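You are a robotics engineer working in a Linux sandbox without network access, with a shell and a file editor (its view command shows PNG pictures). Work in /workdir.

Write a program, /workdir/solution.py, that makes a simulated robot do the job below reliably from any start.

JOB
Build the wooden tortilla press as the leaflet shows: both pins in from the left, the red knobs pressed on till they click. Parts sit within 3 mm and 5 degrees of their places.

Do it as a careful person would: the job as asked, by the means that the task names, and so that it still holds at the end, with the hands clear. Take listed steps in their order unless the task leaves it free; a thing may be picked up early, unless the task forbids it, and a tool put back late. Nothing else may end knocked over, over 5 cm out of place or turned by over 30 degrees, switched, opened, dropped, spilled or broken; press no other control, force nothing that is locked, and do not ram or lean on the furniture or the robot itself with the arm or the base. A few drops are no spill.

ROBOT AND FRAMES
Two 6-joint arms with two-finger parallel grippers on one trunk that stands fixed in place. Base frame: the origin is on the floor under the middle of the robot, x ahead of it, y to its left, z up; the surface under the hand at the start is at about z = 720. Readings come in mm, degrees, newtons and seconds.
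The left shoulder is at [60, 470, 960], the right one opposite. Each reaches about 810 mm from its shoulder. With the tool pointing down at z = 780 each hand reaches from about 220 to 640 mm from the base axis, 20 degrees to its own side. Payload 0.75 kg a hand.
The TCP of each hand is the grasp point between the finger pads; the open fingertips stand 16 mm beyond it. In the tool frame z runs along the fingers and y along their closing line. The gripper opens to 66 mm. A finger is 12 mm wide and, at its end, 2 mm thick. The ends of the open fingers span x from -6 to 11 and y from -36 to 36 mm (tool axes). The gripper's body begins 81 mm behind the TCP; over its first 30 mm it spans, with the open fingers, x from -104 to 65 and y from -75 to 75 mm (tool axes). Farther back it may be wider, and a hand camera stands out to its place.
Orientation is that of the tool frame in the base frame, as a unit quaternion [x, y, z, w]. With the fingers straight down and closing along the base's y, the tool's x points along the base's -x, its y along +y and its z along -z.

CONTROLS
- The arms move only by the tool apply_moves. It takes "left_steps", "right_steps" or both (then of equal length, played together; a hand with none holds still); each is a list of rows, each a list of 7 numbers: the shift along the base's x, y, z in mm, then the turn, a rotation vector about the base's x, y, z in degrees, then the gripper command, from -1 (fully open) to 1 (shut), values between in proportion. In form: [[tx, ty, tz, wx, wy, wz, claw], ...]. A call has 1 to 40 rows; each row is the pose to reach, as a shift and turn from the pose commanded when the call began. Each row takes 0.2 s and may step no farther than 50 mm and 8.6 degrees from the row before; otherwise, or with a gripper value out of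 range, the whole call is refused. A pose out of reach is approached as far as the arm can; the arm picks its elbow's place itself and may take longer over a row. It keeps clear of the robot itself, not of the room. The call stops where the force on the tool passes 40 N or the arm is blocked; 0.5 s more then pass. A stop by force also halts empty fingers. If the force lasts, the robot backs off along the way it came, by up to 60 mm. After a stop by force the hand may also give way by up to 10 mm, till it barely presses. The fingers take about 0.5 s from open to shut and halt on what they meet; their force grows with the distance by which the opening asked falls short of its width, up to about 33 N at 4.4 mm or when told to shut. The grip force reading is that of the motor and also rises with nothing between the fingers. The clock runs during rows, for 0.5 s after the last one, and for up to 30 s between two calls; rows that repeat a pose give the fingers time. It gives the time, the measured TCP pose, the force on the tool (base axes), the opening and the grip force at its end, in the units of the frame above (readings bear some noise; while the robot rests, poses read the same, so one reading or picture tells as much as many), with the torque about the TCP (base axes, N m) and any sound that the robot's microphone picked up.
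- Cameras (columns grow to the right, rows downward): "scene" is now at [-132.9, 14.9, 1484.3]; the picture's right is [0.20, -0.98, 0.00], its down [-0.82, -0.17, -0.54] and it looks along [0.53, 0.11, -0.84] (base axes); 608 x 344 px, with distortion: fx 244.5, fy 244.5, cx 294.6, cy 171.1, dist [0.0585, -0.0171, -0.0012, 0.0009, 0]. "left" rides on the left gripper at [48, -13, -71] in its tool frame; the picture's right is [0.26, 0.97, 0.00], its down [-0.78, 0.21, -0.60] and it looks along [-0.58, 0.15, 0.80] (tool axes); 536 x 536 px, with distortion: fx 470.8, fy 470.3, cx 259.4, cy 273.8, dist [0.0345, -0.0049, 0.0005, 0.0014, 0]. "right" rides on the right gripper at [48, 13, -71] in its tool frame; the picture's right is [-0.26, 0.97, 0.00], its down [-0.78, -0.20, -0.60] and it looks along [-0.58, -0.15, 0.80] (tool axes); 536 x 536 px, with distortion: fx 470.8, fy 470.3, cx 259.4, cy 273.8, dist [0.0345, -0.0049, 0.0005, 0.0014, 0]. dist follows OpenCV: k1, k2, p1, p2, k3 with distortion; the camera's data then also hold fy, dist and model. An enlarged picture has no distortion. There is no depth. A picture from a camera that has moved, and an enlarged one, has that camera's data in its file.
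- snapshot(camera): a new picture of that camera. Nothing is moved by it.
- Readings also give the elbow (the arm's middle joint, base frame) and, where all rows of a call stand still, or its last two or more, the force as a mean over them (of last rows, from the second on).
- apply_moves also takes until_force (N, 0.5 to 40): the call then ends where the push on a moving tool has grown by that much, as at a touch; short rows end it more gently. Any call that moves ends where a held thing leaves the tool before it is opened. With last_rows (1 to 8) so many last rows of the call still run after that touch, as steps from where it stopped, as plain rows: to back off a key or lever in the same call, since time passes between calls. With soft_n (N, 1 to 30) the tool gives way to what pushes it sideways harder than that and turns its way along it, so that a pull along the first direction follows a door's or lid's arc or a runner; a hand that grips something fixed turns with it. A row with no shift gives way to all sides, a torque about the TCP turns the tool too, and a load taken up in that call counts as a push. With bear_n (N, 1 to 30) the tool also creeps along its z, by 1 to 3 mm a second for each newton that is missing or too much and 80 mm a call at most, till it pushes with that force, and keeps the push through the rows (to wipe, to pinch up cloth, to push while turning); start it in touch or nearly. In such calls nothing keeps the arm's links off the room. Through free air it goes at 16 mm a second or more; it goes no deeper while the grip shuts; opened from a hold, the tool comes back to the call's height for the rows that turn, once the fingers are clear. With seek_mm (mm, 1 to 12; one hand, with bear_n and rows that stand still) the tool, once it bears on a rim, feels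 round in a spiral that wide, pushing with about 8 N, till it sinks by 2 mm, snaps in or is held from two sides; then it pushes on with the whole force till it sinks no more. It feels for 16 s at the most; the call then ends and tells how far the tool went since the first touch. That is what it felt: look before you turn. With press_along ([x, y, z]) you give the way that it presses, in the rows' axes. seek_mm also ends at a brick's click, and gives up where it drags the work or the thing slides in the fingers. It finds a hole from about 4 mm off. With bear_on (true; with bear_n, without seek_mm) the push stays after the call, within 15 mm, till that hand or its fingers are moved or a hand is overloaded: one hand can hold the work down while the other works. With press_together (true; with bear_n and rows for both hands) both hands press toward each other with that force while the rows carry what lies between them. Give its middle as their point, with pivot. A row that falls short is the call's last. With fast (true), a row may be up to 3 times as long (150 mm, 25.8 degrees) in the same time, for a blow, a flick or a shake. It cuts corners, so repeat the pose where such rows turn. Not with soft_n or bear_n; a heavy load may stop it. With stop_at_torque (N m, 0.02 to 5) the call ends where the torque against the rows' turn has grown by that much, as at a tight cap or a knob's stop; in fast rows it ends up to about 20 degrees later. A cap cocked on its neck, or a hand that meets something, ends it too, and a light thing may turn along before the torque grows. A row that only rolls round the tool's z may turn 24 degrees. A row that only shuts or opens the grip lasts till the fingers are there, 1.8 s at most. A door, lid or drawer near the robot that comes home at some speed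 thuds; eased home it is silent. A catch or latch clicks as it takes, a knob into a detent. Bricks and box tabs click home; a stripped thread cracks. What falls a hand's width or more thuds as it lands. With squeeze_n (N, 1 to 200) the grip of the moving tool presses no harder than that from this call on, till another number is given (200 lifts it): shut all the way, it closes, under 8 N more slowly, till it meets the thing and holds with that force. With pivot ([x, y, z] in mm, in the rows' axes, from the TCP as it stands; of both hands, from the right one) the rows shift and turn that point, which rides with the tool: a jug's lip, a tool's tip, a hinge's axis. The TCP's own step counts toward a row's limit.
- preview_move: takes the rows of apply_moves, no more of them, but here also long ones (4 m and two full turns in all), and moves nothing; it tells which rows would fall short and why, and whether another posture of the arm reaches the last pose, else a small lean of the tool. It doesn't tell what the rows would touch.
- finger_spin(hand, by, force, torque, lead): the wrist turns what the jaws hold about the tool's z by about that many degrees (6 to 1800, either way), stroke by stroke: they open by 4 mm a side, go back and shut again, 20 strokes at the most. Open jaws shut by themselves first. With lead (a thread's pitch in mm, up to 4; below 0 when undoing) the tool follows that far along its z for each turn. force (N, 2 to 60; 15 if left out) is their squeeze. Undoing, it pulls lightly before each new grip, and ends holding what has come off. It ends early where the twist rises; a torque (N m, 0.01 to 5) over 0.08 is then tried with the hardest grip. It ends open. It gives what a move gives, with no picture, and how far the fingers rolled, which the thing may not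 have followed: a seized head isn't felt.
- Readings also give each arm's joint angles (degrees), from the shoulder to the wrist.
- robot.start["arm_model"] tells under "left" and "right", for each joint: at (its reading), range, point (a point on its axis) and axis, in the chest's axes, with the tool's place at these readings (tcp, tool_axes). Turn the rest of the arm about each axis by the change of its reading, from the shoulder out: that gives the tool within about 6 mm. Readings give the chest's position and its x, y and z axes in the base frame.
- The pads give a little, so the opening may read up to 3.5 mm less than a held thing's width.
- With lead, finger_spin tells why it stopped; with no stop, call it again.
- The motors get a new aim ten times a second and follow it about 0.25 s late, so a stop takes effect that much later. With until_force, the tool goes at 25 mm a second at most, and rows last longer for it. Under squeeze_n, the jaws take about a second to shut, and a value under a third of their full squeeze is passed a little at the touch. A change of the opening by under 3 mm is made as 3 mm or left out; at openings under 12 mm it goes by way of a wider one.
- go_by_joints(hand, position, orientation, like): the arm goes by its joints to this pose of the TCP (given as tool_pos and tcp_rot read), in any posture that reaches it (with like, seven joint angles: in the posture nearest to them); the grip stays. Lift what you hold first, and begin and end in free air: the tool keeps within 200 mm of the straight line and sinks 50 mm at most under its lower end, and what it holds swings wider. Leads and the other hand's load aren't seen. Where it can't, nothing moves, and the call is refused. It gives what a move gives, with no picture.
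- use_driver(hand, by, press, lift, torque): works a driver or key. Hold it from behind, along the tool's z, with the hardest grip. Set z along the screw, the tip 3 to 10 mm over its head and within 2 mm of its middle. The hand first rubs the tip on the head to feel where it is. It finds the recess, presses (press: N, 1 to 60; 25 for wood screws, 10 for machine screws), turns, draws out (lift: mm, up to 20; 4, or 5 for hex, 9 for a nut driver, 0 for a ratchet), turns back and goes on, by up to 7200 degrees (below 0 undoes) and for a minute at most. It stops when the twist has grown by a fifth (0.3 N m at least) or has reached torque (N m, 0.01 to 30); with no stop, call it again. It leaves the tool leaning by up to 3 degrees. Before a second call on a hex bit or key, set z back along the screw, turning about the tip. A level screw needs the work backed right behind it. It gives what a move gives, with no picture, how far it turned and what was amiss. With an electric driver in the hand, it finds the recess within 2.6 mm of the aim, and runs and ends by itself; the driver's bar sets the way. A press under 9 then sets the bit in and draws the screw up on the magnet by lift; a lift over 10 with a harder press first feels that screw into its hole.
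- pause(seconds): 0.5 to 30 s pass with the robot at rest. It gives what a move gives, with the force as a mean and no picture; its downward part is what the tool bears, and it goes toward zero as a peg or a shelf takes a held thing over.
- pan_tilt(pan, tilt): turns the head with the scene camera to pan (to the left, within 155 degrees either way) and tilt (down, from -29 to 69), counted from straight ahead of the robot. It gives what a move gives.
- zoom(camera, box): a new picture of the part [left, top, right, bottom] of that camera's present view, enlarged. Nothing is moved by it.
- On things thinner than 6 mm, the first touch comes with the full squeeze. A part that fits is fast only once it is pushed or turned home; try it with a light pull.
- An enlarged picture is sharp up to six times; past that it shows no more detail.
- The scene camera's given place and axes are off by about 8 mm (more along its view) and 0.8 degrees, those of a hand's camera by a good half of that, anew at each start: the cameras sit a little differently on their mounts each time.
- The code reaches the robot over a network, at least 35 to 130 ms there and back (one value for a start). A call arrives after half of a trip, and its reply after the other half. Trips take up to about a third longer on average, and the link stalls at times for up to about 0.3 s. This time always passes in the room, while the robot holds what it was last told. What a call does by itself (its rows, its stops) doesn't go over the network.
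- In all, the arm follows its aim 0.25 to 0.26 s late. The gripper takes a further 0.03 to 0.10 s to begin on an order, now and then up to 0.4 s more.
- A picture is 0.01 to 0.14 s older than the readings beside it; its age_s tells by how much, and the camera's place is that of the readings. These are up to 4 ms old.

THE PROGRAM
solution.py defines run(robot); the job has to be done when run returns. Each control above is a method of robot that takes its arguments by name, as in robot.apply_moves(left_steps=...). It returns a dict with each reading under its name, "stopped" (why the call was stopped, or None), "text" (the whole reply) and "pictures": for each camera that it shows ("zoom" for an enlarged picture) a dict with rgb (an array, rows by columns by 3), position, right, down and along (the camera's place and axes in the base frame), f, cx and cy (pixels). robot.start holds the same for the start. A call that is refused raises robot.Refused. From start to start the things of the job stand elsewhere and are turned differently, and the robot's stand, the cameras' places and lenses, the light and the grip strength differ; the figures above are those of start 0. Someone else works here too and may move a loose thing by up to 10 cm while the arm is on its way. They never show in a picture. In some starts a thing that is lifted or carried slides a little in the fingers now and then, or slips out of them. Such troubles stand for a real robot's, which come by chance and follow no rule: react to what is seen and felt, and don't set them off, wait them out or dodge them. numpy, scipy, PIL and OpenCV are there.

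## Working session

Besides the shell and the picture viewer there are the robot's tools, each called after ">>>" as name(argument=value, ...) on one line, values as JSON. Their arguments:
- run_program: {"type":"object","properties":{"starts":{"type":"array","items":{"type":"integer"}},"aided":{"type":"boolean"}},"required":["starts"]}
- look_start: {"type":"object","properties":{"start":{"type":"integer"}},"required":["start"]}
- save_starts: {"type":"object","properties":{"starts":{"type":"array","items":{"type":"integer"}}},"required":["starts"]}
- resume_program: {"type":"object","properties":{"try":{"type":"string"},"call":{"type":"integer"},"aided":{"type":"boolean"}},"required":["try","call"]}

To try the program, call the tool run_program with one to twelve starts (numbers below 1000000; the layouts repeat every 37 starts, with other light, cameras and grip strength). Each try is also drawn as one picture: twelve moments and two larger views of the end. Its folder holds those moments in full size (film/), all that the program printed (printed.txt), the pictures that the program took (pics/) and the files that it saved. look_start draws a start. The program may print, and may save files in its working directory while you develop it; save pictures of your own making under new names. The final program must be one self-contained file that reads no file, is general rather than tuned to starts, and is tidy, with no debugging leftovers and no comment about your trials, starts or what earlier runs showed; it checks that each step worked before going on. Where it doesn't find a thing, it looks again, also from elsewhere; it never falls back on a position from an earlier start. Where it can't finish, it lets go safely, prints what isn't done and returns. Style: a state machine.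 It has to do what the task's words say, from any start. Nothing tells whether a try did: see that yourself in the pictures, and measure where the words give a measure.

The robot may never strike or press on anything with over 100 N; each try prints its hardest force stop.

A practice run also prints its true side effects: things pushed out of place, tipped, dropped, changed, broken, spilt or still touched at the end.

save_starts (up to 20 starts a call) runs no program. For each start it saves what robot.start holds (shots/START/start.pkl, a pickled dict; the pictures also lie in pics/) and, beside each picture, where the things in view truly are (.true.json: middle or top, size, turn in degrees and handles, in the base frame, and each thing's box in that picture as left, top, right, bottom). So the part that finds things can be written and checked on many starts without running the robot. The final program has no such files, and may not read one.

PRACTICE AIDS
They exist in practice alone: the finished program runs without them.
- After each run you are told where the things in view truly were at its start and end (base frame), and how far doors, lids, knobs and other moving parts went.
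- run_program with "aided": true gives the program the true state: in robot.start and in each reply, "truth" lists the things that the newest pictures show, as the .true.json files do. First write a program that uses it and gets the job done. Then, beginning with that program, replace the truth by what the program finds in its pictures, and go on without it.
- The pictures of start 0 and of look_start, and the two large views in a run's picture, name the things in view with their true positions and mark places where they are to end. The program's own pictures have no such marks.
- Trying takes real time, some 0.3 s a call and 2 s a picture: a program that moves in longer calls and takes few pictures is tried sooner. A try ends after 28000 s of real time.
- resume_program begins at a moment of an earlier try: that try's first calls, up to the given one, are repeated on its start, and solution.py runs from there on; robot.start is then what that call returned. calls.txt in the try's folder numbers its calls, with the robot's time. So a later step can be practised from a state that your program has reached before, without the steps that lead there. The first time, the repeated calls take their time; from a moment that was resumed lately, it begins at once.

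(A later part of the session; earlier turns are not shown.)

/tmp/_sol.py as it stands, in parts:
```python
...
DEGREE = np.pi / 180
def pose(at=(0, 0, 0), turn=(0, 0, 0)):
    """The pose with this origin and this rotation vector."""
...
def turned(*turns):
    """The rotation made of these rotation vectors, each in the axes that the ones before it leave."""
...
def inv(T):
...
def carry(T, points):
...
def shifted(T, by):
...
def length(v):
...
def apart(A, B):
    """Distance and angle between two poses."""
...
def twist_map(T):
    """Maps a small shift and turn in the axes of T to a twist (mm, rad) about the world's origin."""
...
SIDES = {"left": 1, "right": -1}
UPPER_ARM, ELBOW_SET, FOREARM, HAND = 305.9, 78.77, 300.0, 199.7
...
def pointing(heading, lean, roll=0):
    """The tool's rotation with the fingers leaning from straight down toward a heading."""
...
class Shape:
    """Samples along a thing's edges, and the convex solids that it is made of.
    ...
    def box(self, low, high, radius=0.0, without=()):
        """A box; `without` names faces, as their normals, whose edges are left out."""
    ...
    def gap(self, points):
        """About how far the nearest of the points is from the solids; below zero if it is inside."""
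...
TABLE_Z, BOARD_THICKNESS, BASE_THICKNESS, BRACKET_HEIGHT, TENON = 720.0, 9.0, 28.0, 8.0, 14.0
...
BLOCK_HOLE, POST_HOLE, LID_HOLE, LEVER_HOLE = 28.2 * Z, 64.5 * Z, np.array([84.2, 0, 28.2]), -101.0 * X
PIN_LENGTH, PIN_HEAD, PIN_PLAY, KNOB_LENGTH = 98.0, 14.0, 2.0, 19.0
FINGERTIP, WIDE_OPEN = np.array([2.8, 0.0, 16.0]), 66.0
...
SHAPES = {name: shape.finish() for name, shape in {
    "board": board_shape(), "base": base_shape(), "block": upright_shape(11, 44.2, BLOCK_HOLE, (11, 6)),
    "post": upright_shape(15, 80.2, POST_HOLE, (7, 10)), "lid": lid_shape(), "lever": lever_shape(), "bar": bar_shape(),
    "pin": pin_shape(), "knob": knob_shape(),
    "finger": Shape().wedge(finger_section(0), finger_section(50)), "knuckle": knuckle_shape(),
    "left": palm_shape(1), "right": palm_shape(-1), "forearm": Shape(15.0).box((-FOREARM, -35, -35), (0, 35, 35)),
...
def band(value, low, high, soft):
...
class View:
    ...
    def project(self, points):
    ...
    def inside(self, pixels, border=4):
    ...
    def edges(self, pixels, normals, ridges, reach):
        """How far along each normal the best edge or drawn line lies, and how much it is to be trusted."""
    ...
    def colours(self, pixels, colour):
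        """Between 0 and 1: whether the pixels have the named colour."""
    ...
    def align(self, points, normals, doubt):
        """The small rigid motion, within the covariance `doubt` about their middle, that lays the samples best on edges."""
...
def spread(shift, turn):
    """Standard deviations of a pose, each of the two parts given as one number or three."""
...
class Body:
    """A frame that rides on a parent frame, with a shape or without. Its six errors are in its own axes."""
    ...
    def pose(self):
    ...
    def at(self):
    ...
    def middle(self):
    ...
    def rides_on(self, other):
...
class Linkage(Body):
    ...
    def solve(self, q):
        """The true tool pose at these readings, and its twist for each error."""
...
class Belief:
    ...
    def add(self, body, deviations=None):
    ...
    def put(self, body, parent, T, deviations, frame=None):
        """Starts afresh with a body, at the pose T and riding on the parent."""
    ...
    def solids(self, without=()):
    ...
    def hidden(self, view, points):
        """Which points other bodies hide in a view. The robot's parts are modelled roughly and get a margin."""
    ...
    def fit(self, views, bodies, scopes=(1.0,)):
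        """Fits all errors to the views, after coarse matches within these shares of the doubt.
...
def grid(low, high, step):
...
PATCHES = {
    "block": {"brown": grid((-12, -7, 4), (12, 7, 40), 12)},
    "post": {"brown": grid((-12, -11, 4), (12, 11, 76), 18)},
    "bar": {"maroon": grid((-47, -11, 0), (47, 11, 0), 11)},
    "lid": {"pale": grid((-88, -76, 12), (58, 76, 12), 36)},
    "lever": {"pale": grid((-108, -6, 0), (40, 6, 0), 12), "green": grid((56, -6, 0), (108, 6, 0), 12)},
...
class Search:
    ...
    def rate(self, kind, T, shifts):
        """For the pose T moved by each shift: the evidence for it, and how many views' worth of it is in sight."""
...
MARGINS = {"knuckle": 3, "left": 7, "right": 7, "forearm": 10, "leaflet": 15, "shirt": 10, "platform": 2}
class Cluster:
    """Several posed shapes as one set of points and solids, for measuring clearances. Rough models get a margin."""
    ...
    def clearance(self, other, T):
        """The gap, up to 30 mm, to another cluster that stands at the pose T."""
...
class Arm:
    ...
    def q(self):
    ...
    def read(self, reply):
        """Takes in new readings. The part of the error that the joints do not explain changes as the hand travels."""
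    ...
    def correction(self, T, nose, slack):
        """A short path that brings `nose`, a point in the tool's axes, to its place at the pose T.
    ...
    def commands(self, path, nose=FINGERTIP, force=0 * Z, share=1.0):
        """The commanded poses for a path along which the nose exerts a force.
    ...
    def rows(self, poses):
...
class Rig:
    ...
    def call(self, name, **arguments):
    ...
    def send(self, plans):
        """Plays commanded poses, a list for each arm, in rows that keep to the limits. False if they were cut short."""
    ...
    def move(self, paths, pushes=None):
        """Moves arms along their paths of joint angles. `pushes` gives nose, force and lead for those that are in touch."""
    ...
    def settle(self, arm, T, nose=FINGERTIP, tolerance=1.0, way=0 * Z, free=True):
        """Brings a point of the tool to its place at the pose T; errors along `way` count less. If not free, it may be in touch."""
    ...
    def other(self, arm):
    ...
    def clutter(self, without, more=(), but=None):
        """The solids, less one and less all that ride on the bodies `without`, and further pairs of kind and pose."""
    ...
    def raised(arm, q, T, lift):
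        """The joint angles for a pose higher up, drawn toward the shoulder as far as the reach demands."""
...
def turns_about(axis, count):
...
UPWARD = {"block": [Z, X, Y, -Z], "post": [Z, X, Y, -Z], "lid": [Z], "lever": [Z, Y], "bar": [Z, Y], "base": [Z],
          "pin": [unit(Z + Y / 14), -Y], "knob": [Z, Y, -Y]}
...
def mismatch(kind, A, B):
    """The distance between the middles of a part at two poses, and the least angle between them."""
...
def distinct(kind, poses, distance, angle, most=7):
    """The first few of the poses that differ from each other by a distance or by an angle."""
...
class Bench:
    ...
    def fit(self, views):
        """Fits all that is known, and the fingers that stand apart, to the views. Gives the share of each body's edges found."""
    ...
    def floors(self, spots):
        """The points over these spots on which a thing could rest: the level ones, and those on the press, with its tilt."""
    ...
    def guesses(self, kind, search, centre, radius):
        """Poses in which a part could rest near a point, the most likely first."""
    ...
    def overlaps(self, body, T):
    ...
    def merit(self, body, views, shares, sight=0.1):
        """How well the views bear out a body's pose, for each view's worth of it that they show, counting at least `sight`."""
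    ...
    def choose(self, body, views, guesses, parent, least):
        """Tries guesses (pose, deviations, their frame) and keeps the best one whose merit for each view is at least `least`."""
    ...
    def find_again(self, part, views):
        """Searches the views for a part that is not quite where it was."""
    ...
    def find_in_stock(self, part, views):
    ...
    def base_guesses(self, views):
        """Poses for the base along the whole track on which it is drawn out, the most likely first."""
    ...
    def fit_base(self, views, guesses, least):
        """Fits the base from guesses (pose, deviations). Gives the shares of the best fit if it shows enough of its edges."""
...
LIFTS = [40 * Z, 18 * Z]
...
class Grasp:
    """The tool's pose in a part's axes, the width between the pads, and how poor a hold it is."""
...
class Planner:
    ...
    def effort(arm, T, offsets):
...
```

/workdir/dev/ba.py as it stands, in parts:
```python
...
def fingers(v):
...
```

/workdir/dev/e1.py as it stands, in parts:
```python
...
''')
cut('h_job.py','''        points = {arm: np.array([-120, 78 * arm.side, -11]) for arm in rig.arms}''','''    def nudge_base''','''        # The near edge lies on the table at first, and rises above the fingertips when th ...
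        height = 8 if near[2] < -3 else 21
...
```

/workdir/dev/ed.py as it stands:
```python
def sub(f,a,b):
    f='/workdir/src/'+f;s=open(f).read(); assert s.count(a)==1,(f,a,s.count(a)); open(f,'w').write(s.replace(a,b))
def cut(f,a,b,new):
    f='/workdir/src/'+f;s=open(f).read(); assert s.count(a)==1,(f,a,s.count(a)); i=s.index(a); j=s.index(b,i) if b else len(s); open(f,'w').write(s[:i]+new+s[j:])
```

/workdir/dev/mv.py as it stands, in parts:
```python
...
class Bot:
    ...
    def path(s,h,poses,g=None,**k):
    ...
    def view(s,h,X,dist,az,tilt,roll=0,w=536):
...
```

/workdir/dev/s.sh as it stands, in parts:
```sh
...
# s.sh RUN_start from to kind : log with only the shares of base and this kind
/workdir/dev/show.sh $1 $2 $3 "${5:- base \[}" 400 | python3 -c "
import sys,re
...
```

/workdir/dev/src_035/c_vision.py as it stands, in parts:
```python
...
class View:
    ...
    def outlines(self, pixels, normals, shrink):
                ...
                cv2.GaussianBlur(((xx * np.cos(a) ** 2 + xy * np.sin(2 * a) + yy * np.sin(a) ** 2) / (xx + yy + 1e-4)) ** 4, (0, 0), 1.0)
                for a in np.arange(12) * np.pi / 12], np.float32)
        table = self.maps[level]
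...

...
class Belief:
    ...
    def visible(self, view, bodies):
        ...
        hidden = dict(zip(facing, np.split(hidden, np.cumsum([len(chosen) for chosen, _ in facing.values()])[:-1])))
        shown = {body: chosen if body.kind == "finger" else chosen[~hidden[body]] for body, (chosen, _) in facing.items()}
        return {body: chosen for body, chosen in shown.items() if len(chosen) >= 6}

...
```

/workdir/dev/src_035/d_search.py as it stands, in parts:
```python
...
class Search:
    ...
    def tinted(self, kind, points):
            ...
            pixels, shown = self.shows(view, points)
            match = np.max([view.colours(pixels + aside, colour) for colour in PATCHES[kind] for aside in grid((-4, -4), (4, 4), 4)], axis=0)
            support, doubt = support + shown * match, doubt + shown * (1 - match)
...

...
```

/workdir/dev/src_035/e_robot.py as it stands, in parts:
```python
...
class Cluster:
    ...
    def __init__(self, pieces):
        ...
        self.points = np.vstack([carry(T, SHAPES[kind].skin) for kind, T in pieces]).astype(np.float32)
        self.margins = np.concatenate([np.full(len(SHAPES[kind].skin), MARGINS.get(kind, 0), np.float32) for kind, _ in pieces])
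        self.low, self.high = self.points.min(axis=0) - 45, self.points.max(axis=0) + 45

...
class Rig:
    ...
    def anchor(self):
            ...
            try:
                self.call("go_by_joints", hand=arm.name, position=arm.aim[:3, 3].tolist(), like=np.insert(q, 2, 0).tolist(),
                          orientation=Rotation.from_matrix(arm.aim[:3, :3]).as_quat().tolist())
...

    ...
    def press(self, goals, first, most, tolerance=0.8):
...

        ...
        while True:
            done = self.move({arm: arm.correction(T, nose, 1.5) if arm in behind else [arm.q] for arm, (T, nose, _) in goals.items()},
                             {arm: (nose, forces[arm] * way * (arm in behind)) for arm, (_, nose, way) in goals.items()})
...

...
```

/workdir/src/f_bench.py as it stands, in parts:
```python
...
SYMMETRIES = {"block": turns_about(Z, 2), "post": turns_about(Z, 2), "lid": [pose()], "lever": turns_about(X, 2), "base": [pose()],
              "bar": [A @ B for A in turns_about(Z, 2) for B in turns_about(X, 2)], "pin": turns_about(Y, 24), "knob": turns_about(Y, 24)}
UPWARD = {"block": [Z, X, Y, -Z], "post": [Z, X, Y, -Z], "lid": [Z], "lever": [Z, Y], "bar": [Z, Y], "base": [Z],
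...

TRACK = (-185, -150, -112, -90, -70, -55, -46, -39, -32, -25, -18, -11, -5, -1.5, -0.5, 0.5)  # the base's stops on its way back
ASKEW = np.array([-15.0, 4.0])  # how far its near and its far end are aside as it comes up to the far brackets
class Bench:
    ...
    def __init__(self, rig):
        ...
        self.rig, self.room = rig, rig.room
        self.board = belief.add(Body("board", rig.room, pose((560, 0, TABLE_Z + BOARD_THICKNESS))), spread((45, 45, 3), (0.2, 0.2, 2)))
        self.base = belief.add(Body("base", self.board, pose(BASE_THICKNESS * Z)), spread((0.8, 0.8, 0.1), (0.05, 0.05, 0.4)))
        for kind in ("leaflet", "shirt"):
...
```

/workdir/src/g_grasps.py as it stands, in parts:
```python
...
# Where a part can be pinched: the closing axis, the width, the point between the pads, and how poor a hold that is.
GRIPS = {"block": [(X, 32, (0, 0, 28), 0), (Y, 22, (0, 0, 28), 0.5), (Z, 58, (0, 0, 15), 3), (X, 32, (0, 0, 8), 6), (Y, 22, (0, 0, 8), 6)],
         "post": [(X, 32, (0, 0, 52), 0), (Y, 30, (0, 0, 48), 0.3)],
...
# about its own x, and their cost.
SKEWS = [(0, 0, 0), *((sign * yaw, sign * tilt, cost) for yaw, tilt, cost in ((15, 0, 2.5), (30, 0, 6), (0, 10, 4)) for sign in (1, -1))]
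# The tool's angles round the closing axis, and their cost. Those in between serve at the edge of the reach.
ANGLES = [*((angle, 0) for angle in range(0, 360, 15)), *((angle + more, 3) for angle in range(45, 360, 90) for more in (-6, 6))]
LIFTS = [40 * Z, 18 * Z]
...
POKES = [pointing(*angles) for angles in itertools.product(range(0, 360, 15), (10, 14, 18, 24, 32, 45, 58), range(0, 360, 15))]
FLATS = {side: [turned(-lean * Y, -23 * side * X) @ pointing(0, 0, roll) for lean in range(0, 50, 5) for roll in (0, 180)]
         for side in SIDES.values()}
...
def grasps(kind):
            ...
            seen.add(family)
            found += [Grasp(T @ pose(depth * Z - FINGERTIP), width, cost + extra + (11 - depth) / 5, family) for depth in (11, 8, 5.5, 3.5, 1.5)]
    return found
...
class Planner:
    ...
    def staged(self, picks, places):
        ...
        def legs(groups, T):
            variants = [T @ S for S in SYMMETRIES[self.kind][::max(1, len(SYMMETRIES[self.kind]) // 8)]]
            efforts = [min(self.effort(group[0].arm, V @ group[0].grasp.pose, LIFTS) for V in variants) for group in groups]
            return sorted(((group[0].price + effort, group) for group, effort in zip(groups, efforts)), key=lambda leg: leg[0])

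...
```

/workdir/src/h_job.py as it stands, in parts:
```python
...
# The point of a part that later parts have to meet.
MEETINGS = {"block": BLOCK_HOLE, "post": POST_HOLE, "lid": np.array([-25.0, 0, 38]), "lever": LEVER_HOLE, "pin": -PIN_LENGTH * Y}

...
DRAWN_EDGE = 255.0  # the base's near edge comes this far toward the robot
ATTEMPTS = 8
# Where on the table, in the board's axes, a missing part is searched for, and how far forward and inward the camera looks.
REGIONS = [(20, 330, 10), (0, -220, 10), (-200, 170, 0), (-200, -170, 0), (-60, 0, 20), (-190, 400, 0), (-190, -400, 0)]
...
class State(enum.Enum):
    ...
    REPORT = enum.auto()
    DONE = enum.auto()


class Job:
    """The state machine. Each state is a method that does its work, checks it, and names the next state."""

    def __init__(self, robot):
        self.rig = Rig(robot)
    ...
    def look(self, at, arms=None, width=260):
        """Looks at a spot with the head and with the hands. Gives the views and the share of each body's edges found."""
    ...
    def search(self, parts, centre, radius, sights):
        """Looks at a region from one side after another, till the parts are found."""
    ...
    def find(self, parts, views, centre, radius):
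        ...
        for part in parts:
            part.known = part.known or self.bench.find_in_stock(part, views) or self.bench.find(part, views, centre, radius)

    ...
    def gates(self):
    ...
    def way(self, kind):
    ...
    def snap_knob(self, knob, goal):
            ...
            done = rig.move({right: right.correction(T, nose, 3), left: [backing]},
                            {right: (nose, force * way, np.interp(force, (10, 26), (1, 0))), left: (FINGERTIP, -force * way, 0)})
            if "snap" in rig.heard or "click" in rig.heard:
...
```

```bash
cd /workdir; rm -rf dev/src_036; cp -r src dev/src_036; cat > /tmp/wrap.py <<'E'
R={}
def r(f,n,*lines): R.setdefault(f,{})[n]=lines
a,b,c,d,e,f,g,h='a_geometry b_shapes c_vision d_search e_robot f_bench g_grasps h_job'.split()
# a leading '+' keeps the line's own indent; other lines are given in full
r(a,134,'    slant = np.arccos((UPPER_ARM**2 + span**2 - FOREARM**2) / (2 * UPPER_ARM * span))','    rise = (np.arcsin(wrist[2] / span) + slant) / DEGREE')
r(b,54,'+point, face = np.add(centre, radius * out), out if rim else normal','+self.rows.append([*point, *np.cross(normal, out), *normal, *face, 0, ridge])')
r(b,96,'+facing = ~self.outward.any(axis=1) | (np.maximum(facing1, facing2) > 0.1)','+return self.points + offset * self.radii[:, None], facing')
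r(b,108,'+enter, leave = np.where(rate < 0, cross, 0).max(axis=1), np.where(rate > 0, cross, 1).min(axis=1)','+hidden[near] |= leave.clip(max=1) > enter.clip(min=0)')
r(b,189,'+shape = Shape(3.0).box((-115, -12, -12), (49.3, 12, 12), 1.9)','+shape.box((49.3, -12, -12), (115, 12, 12), 5.0, without=[-X])')
r(c,6,'+axes = np.array([picture[key] for key in ("right", "down", "along")], float)','+T[:3, :3] = Rotation.from_matrix(axes.T).as_matrix()')
r(c,54,'+tones = cv2.remap(self.tone, at.astype(np.float32), None, cv2.INTER_LINEAR, borderMode=cv2.BORDER_REPLICATE)','+profile = profile + tones / 3')
r(c,56,'+troughs = profile[ridges, 6:] + profile[ridges, :-6] - 2 * profile[ridges, 3:-3]','+strength[ridges] = troughs.mean(axis=2).clip(min=0)')
r(c,62,'+curvature = np.minimum(before - 2 * here + after, -1e-9)','+offsets = steps[best] + np.clip(0.25 * (before - after) / curvature, -0.5, 0.5)')
r(c,70,'+tone = cv2.resize(self.tone, None, fx=shrink, fy=shrink, interpolation=cv2.INTER_AREA)','+tone = cv2.GaussianBlur(tone, (0, 0), 1.0)')
r(c,73,'+shares = [(xx * np.cos(a) ** 2 + xy * np.sin(2 * a) + yy * np.sin(a) ** 2) / (xx + yy + 1e-4)','                      for a in np.arange(12) * np.pi / 12]')
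r(c,74,'            self.maps[level] = np.array([cv2.GaussianBlur(share**4, (0, 0), 1.0) for share in shares], np.float32)')
r(c,75)
r(c,84,'+smooth = cv2.GaussianBlur(self.rgb.astype(np.float32) / 255, (0, 0), 1.0)','+hue, saturation, value = cv2.split(cv2.cvtColor(smooth, cv2.COLOR_RGB2HSV))')
r(c,88,'+"maroon": lambda: (band(hue, -10, 18.5, 4) * band(saturation, 0.33, 2, 0.1)','                                   * band(value, 0.06, 0.8, 0.06)),')
r(c,92,'+"dark": lambda: (band(value / np.percentile(value, 75), -1, 0.66, 0.12)','                                 * band(saturation, -1, 0.55, 0.1)),')
r(c,98,'+"""The small rigid motion, within the covariance `doubt`, that lays the samples best on edges."""')
r(c,108,'+shifts, turns = guesses[part, None, :3], guesses[part, None, 3:] * DEGREE','+pixels = self.project(points + shifts + np.cross(turns, points - middle))')
r(c,112,'+steps = random.multivariate_normal(np.zeros(6), (near + near.T) / 2, 40 * len(best))','+guesses = np.vstack([best, best.repeat(40, axis=0) + steps])')
r(c,218,'+root = np.diag(deviations)','+if frame is not None:','            root = np.linalg.solve(twist_map(body.pose), twist_map(frame) * deviations)')
r(c,269,'+ahead = carry(inv(view.pose), points)[:, 2] > 30','+chosen = np.flatnonzero(chosen & ahead & view.inside(view.project(points)))')
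r(c,275,'+shown = {body: chosen if body.kind == "finger" else chosen[~hidden[body]]','                 for body, (chosen, _) in facing.items()}')
r(c,296,'+motion = view.align(points, normals, scope**2 * doubt + np.diag(spread(0.6, 0.2) ** 2))','+motions.update(dict.fromkeys(group, motion))')
r(c,307,'+density = min(1.0, shape.step * scale / 4)','+weights = trust / (1 + (offsets / max(reach / 3, noise)) ** 2) ** 2 * density / noise**2')
r(d,51,'+match = np.max([view.colours(pixels + aside, colour)','                            for colour in PATCHES[kind] for aside in grid((-4, -4), (4, 4), 4)], axis=0)')
r(e,16,'+self.margins = np.concatenate([np.full(len(SHAPES[kind].skin), MARGINS.get(kind, 0), np.float32)','                                       for kind, _ in pieces])')
r(e,137,'+excess = np.clip([(66 - q[2]) / 15, (40 - q[4]) / 15, *(25 - margins) / 12], 0, None)','+return np.sum(excess**2) + (q[3] / 120) ** 2 + (q[5] / 150) ** 2')
r(e,183,'+"""A path that takes the nose round its place, across `way`, in a spiral that widens and narrows again."""')
r(e,186,'+spiral = [carry(pose(turn=way * 36 * k), across) * min(k / 14, 1, (30 - k) / 5) for k in range(1, 31)]','+return [self.q + np.r_[steer @ point * radius, 0, 0, 0] for point in spiral]')
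r(e,187)
r(e,196,'+middle = self.lead.mean(axis=1) + torques / self.STIFFNESS','+half = share * (self.lead[:, 1] - self.lead[:, 0]) / 2')
r(e,208,'+drift = np.array([0.06, 0.6, 0.4, 0.08, 0.15, 0.05])','+self.lead_doubt += drift[:, None, None] ** 2 * min(share, 1) * [[1, 0.5], [0.5, 1]]')
r(e,215,'+surprise = self.command[joint] - self.q[joint] - self.lead[joint, way]','+most = (0.5, 1.5, 1.0, 1.2, 1.2, 1.2)[joint]')
r(e,239,'+self.lenses = {name: {"size": picture["rgb"].shape[1::-1]}','                       | {key: picture[key] for key in ("f", "cx", "cy", "dist")}')
r(e,257,'+self.call("go_by_joints", hand=arm.name, like=np.insert(q, 2, 0).tolist(),','                          position=arm.aim[:3, 3].tolist(),')
r(e,268,'+strides = [apart(last[arm], goal[arm]) for arm in plans]','+parts = 1 + int(max(max(distance / 48, angle / 8.3) for distance, angle in strides))')
r(e,273,'+steps = {arm.name + "_steps": arm.rows(rows[arm][first:first + 40]) for arm in plans}','+reply = self.call("apply_moves", **steps)')
r(e,280,'+"""Moves arms along their paths of joint angles. `pushes` gives nose, force and lead for those in touch."""')
r(e,282,'+plans = {arm: arm.commands(path, *pushes.get(arm, ())) for arm, path in paths.items()}','+done = self.send({arm: poses + poses[-1:] for arm, poses in plans.items()})')
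r(e,299,'+"""Brings a point of the tool to its place at the pose T.','','+Errors along `way` count less. A tool that is not free may be in touch with something.','+"""')
r(e,305,'+wrist_rests = np.all(path[-1][3:] == arm.q[3:])','+if wrist_rests and length(miss - 0.7 * (miss @ way) * way) < tolerance * (1 + turn / 8):')
r(e,313,'+The force added rises from `first` to `most` newtons as needed; an arm that has arrived relaxes, lest it','+creep on. Gives the distance that is still lacking.')
r(e,314)
r(e,318,'+paths = {arm: arm.correction(T, nose, 1.5) if arm in behind else [arm.q]','                     for arm, (T, nose, _) in goals.items()}')
r(e,319,'            pushes = {arm: (nose, forces[arm] * way * (arm in behind)) for arm, (_, nose, way) in goals.items()}','            done = self.move(paths, pushes)')
r(e,332,'+bodies = [body for body in self.belief.solids([but]) if not any(map(body.rides_on, without))]','+return Cluster([*((body.kind, body.pose) for body in bodies), *more])')
r(e,340,'+above = [self.raised(arm, q, T, lift) for q, T, lift in zip(ends, poses, lifts) if lift]','+stops = [ends[0], *above, ends[1]]')
r(e,407,'+"""Updates the belief with the views. Gives the share of edges found for each body and all that ride on it.')
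r(e,416,'+counts = np.reshape([result for (_, other), result in found.items() if other.rides_on(body)], (-1, 2))')
r(e,431,'+merit = sum(search.rate("finger", finger.pose, shifts)[0] for finger in arm.fingers)','+merit -= (length(shifts) / 40) ** 2')
r(e,442,'+"""A free and easy tool pose from which the camera has a clear view of a point, about along `sight`.')
r(f,2,'# '+'-'*96+' on the table')
r(f,9,'SYMMETRIES = {"block": turns_about(Z, 2), "post": turns_about(Z, 2), "lever": turns_about(X, 2),','              "bar": [A @ B for A in turns_about(Z, 2) for B in turns_about(X, 2)],')
r(f,10,'              "pin": turns_about(Y, 24), "knob": turns_about(Y, 24), "lid": [pose()], "base": [pose()]}')
r(f,21,'+headings = np.linspace(0, period, int(np.ceil(period / step)), endpoint=False)','+return [pose(turn=heading * Z) @ T for heading in headings]')
r(f,47,'+It rides on the near brackets with its far edge on the board, then tips till its near edge is on the table.')
r(f,56,"TRACK = (-185, -150, -112, -90, -70, -55, -46, -39, -32, -25, -18, -11, -5, -1.5, -0.5, 0.5)  # the base's stops")
r(f,66,'+self.board = belief.add(Body("board", rig.room, pose((560, 0, TABLE_Z + BOARD_THICKNESS))),','                                spread((45, 45, 3), (0.2, 0.2, 2)))')
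r(f,67,'+self.base = belief.add(Body("base", self.board, pose(BASE_THICKNESS * Z)),','                               spread((0.8, 0.8, 0.1), (0.05, 0.05, 0.4)))')
r(f,93,'+"""The side to which the base is turned, and how far its leading and trailing corner are in the far brackets."""')
r(f,98,'+"""The next stage of the base\'s way home: how far along the board, and how far aside its near and far end.')
r(f,100,'+The far brackets leave a millimetre of play. So the base comes up askew and one corner goes in with room to')
r(f,101,'+spare. Then it swings straight, its far end bearing on that corner\'s bracket, while the other corner goes in.')
r(f,113,'+"""The end of the base (0 near, 1 far) that has to go sideways before it can slide on, and to where; or None."""')
r(f,117,'+room = np.interp(self.along, (-25, -5, -1.5, 0), (14, 2.2, 1.3, 0.3))','+return (0, 0.0) if abs(near) > slack + room else None')
r(f,126,'+"""Fits all that is known, and open fingers, to the views. Gives the share of each body\'s edges found."""')
r(f,127,'+fingers = [finger for arm in self.rig.arms if arm.gap > 15 for finger in arm.fingers]','+return self.rig.look(views, self.things + fingers)')
r(f,130,'+"""The points over these spots on which a thing could rest: level ones, and those on the press with its tilt."""')
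r(f,145,'+floors = self.floors(grid(centre[:2] - radius, centre[:2] + radius, step))','+for (spots, tilt), up in itertools.product(floors, UPWARD[kind]):')
r(f,158,'+others = [other for other in self.things if other not in (self.board, body)]','+return any(SHAPES[other.kind].gap(carry(inv(other.pose), core)) < 0 for other in others)')
r(f,161,'+"""How well the views bear out a body\'s pose, for each view\'s worth of it in them, counting at least `sight`."""')
r(f,166,'+"""Tries guesses (pose, deviations, their frame), and keeps the best one if its merit is at least `least`."""')
r(f,173,'+better = merit > max(best[0], least * seen) and seen > 0.3','+if better and not (parent is self.board and self.overlaps(body, body.pose)):')
r(f,198,'+flat = spread((coarse, coarse, 0.6 * tilt), (tilt, tilt, 6))','+leaning = spread((2 * coarse, 2 * coarse, 8), (12, 12, 9))')
r(f,199,'+rounds = [[(T, deviations, pose(carry(T, shape.middle))) for T in poses[:count]]')
r(f,200,'                  for deviations, count in ((flat, 7), (leaning, 3))]','        return any(self.choose(part, views, guesses, self.board, least) for guesses in rounds)')
r(f,215,'+"""Fits the base from guesses (pose, deviations). Gives the shares of the best fit, if that is good enough."""')
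r(f,229,'+wide = spread((4, 4, 2), (1, 2.5, 2))','+shares = (self.fit_base(views, near, 0.6)')
r(f,230,'+or self.fit_base(views, [(T, wide) for T in self.base_guesses(views)[:4]], 0.72))')
r(f,236,'+"""Searches the views for a part that may have slid or swung in the fingers. Tells whether it is seen."""')
r(f,243,'+poses = [T for _, T in sorted(found, key=lambda guess: -guess[0])]','+pinched = [T for T in poses if SHAPES[part.kind].gap((inv(T) @ pads)[None, :3, 3]) < 8]')
r(f,244,'+deviations = spread((2.5, 0.4, 2.5), (0.8, 3.5, 0.8))','+guesses = [(T, deviations, pads) for T in [part.pose, *distinct(part.kind, pinched, 7, 10)[:3]]]')
r(f,246,'+return (self.choose(part, views, guesses, arm.tool, max(0.3, present + 0.08))','                or present > 0.3 or shares.get(part, 0) > 0.5)')
r(g,6,'GRIPS = {"block": [(X, 32, (0, 0, 28), 0), (Y, 22, (0, 0, 28), 0.5), (Z, 58, (0, 0, 15), 3),','                   (X, 32, (0, 0, 8), 6), (Y, 22, (0, 0, 8), 6)],')
r(g,15,'SKEWS = [(0, 0, 0), *((sign * yaw, sign * tilt, cost)','                      for yaw, tilt, cost in ((15, 0, 2.5), (30, 0, 6), (0, 10, 4)) for sign in (1, -1))]')
r(g,17,'ANGLES = [*((angle, 0) for angle in range(0, 360, 15)),','          *((angle + more, 3) for angle in range(45, 360, 90) for more in (-6, 6))]')
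r(g,19,"# The tool's rotations for a push with the fingertips, and for one with the flat of a finger, upright, from either side.")
r(g,20,'POKES = [pointing(heading, lean, roll)','         for heading in range(0, 360, 15) for lean in (10, 14, 18, 24, 32, 45, 58) for roll in range(0, 360, 15)]')
r(g,21,'FLATS = {side: [turned(-lean * Y, -23 * side * X) @ pointing(0, 0, roll)')
r(g,22,'                for lean in range(0, 50, 5) for roll in (0, 180)] for side in SIDES.values()}')
r(g,41,'+found += [Grasp(T @ pose(depth * Z - FINGERTIP), width, cost + extra + (11 - depth) / 5, family)','                      for depth in (11, 8, 5.5, 3.5, 1.5)]')
r(g,46,'+"""How far the tool, at the pose T in a part\'s axes, has to draw back for the fingers to be well clear of it."""')
r(g,81,'+"""The best way to have the part at the pose T, or at one that looks the same, and carry it by the offsets."""')
r(g,122,'+"""Poses in which the part could wait for another grasp, in its old place or on the table, and their cost."""')
r(g,144,'+efforts = [min(self.effort(group[0].arm, V @ group[0].grasp.pose, LIFTS) for V in variants)','                       for group in groups]')
r(g,145,'+return sorted(((group[0].price + effort, group) for group, effort in zip(groups, efforts)),','                          key=lambda leg: leg[0])')
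r(g,169,'+"""A tool pose in which shut fingers touch a body near a point, ready to push along `way` and go on by `ahead`."""')
r(g,184,'+onward = [fixed.clearance(hand, shifted(T, ahead * k / 5)) for k in range(1, 6) if ahead.any()]','+room = min([clutter.clearance(hand, T), *onward])')
r(h,38,'MEETINGS = {"block": BLOCK_HOLE, "post": POST_HOLE, "lid": np.array([-25.0, 0, 38]), "lever": LEVER_HOLE,','            "pin": -PIN_LENGTH * Y}')
r(h,66,"# Where, in the board's axes, a missing part is searched for, and how far forward and inward the camera looks.")
r(h,98,'+# For each state: its work, the state that follows trouble, and the one that follows when it is given up.')
r(h,114,'+if self.attempts[key] > ATTEMPTS.get(self.state, USUAL_ATTEMPTS):')
r(h,127,'+"""Looks at a spot with the head and the hands. Gives the views and the share of each body\'s edges found."""')
r(h,140,'+"""Looks at a spot of the press, which may have moved by some millimetres, or more if the views do not fit."""')
r(h,161,'+loose = step.kind != "pin" and step not in pinned | self.clicked','+if loose and self.bench.merit(part, views, shares, 1) < -0.1:')
r(h,208,'+if not part.known and not self.bench.find_in_stock(part, views):','                self.bench.find(part, views, centre, radius)')
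r(h,217,'+found = self.bench.find_again(part, views)','+distance, angle = mismatch(part.kind, before, part.pose) if found else (np.inf, 0)')
r(h,224,'+A part that has gone missing is searched for where it was, so that no hand runs into it, and all over if the','+step needs it.')
r(h,229,'+lost = not part.known and part in parts','+if lost and mismatch(part.kind, part.pose, seat)[0] < length(mating.gates[0]) + 30:')
r(h,231,'+depths = range(0, int(length(mating.gates[-1])), 8)','+guesses = [(seat @ pose(-depth * mating.way), spread(3, 3), seat) for depth in depths]')
r(h,250,'+meeting = MEETINGS[guide.kind]','+offset += (carry(self.placed[guide].local, meeting) - meeting - guide.place) / len(guides)')
r(h,273,'+"""Where the hand needs room to hold the step\'s part: at its seat, or where a pin meets a leaning upright."""')
r(h,305,'+"""Lets go of a part and draws back. Unless its place is known for sure, it is looked for there."""')
r(h,411,'+tilt = np.interp(along, (-112, 0), (1.5, 3))','+poses.append(pose(np.r_[spot[:2], height], tilt * Y) @ shifted(grasp, -wall))')
r(h,414,'+lifted = shifted(poses[0], (start - carry(poses[0], FINGERTIP)) * (X + Y) + X)')
r(h,514,'+deviations = spread((1.8, 0.3, 1.8), (0.7, 2.5, 0.7))','+self.belief.put(part, arm.tool, arm.pose @ inv(grasp), deviations, arm.pose @ pose(8 * Z))')
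r(h,596,'+"""Dips one lower edge of the held part between the uprights, leans it on one, and sinks as it rolls level."""')
r(h,647,'+shift = -self.base.pose[:3, :3] @ (offset[0, 3], aside, 0)','+rig.settle(arm, shifted(arm.pose, shift), tolerance=0.4, free=False)')
r(h,702,'+{right: (nose, force * way, np.interp(force, (10, 26), (1, 0))),','                             left: (FINGERTIP, -force * way, 0)})')
r(h,718,'+"""The push on its knob may have taken a pin to the end of its play. The left fingers push it back halfway."""')
r(h,747,'+"""Slides the base home with two fingertips on its near face, and nudges it aside where a bracket is in the way.')
r(h,749,'+A nudge leaves more slack for the next decision and a push that stalls less, so that neither goes on for ever.')
r(h,792,'+`touches` keeps how far each fingertip has ever come in the base\'s axes; one that is short of it has lost touch.')
r(h,824,'+"""Has a fresh look at the press with the hands clear, fitting each part from its place. Gives the shares."""')
r(h,835,'+"""The parts have play sideways: brings the pins, the lid with the bar, and the lever over the base\'s middle.')
r(h,863,'+"""The lid is as wide as the base. The flat of a finger pushes it from one side till it meets the base too."""')
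r(h,894,'+seen = part and shares.get(part, 1) > 0.5','+distance, angle = mismatch(step.kind, part.pose, place) if seen else (np.inf, np.inf)')
for name,todo in R.items():
    L=open('/workdir/dev/src_036/%s.py'%name).read().split('\n'); out=[]
    for n,l in enumerate(L,1):
        if n in todo:
            ind=l[:len(l)-len(l.lstrip())]; out+=[ind+x[1:] if x.startswith('+') else x for x in todo[n]]
        else: out.append(l)
    open('/workdir/src/%s.py'%name,'w').write('\n'.join(out))
import sys; sys.path.insert(0,'/workdir/dev')
from ed import *
sub('h_job.py','ATTEMPTS = 8\n','')
sub('h_job.py','''    DONE = enum.auto()

''','''    DONE = enum.auto()


# How often a state may be entered for one step of the leaflet before it is given up.
USUAL_ATTEMPTS, ATTEMPTS = 8, {State.NEXT_STEP: 24, State.RETURN_BASE: 24, State.TRUE_UP: 16}

''')
E
python3 /tmp/wrap.py; cd src; awk 'length>120 {print FILENAME":"FNR": "length": "$0}' [a-y]_*.py; diff -r ../dev/src_036 . | grep -v "^[0-9-]" | grep -c .; cat [a-y]_*.py > /tmp/final.py; python3 -m py_compile /tmp/final.py && wc -l /tmp/final.py; cd ../dev; python3 undef.py | grep -v "unused local"
```

```text
342
2701 /tmp/final.py
longest line 120 lines 2701
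```

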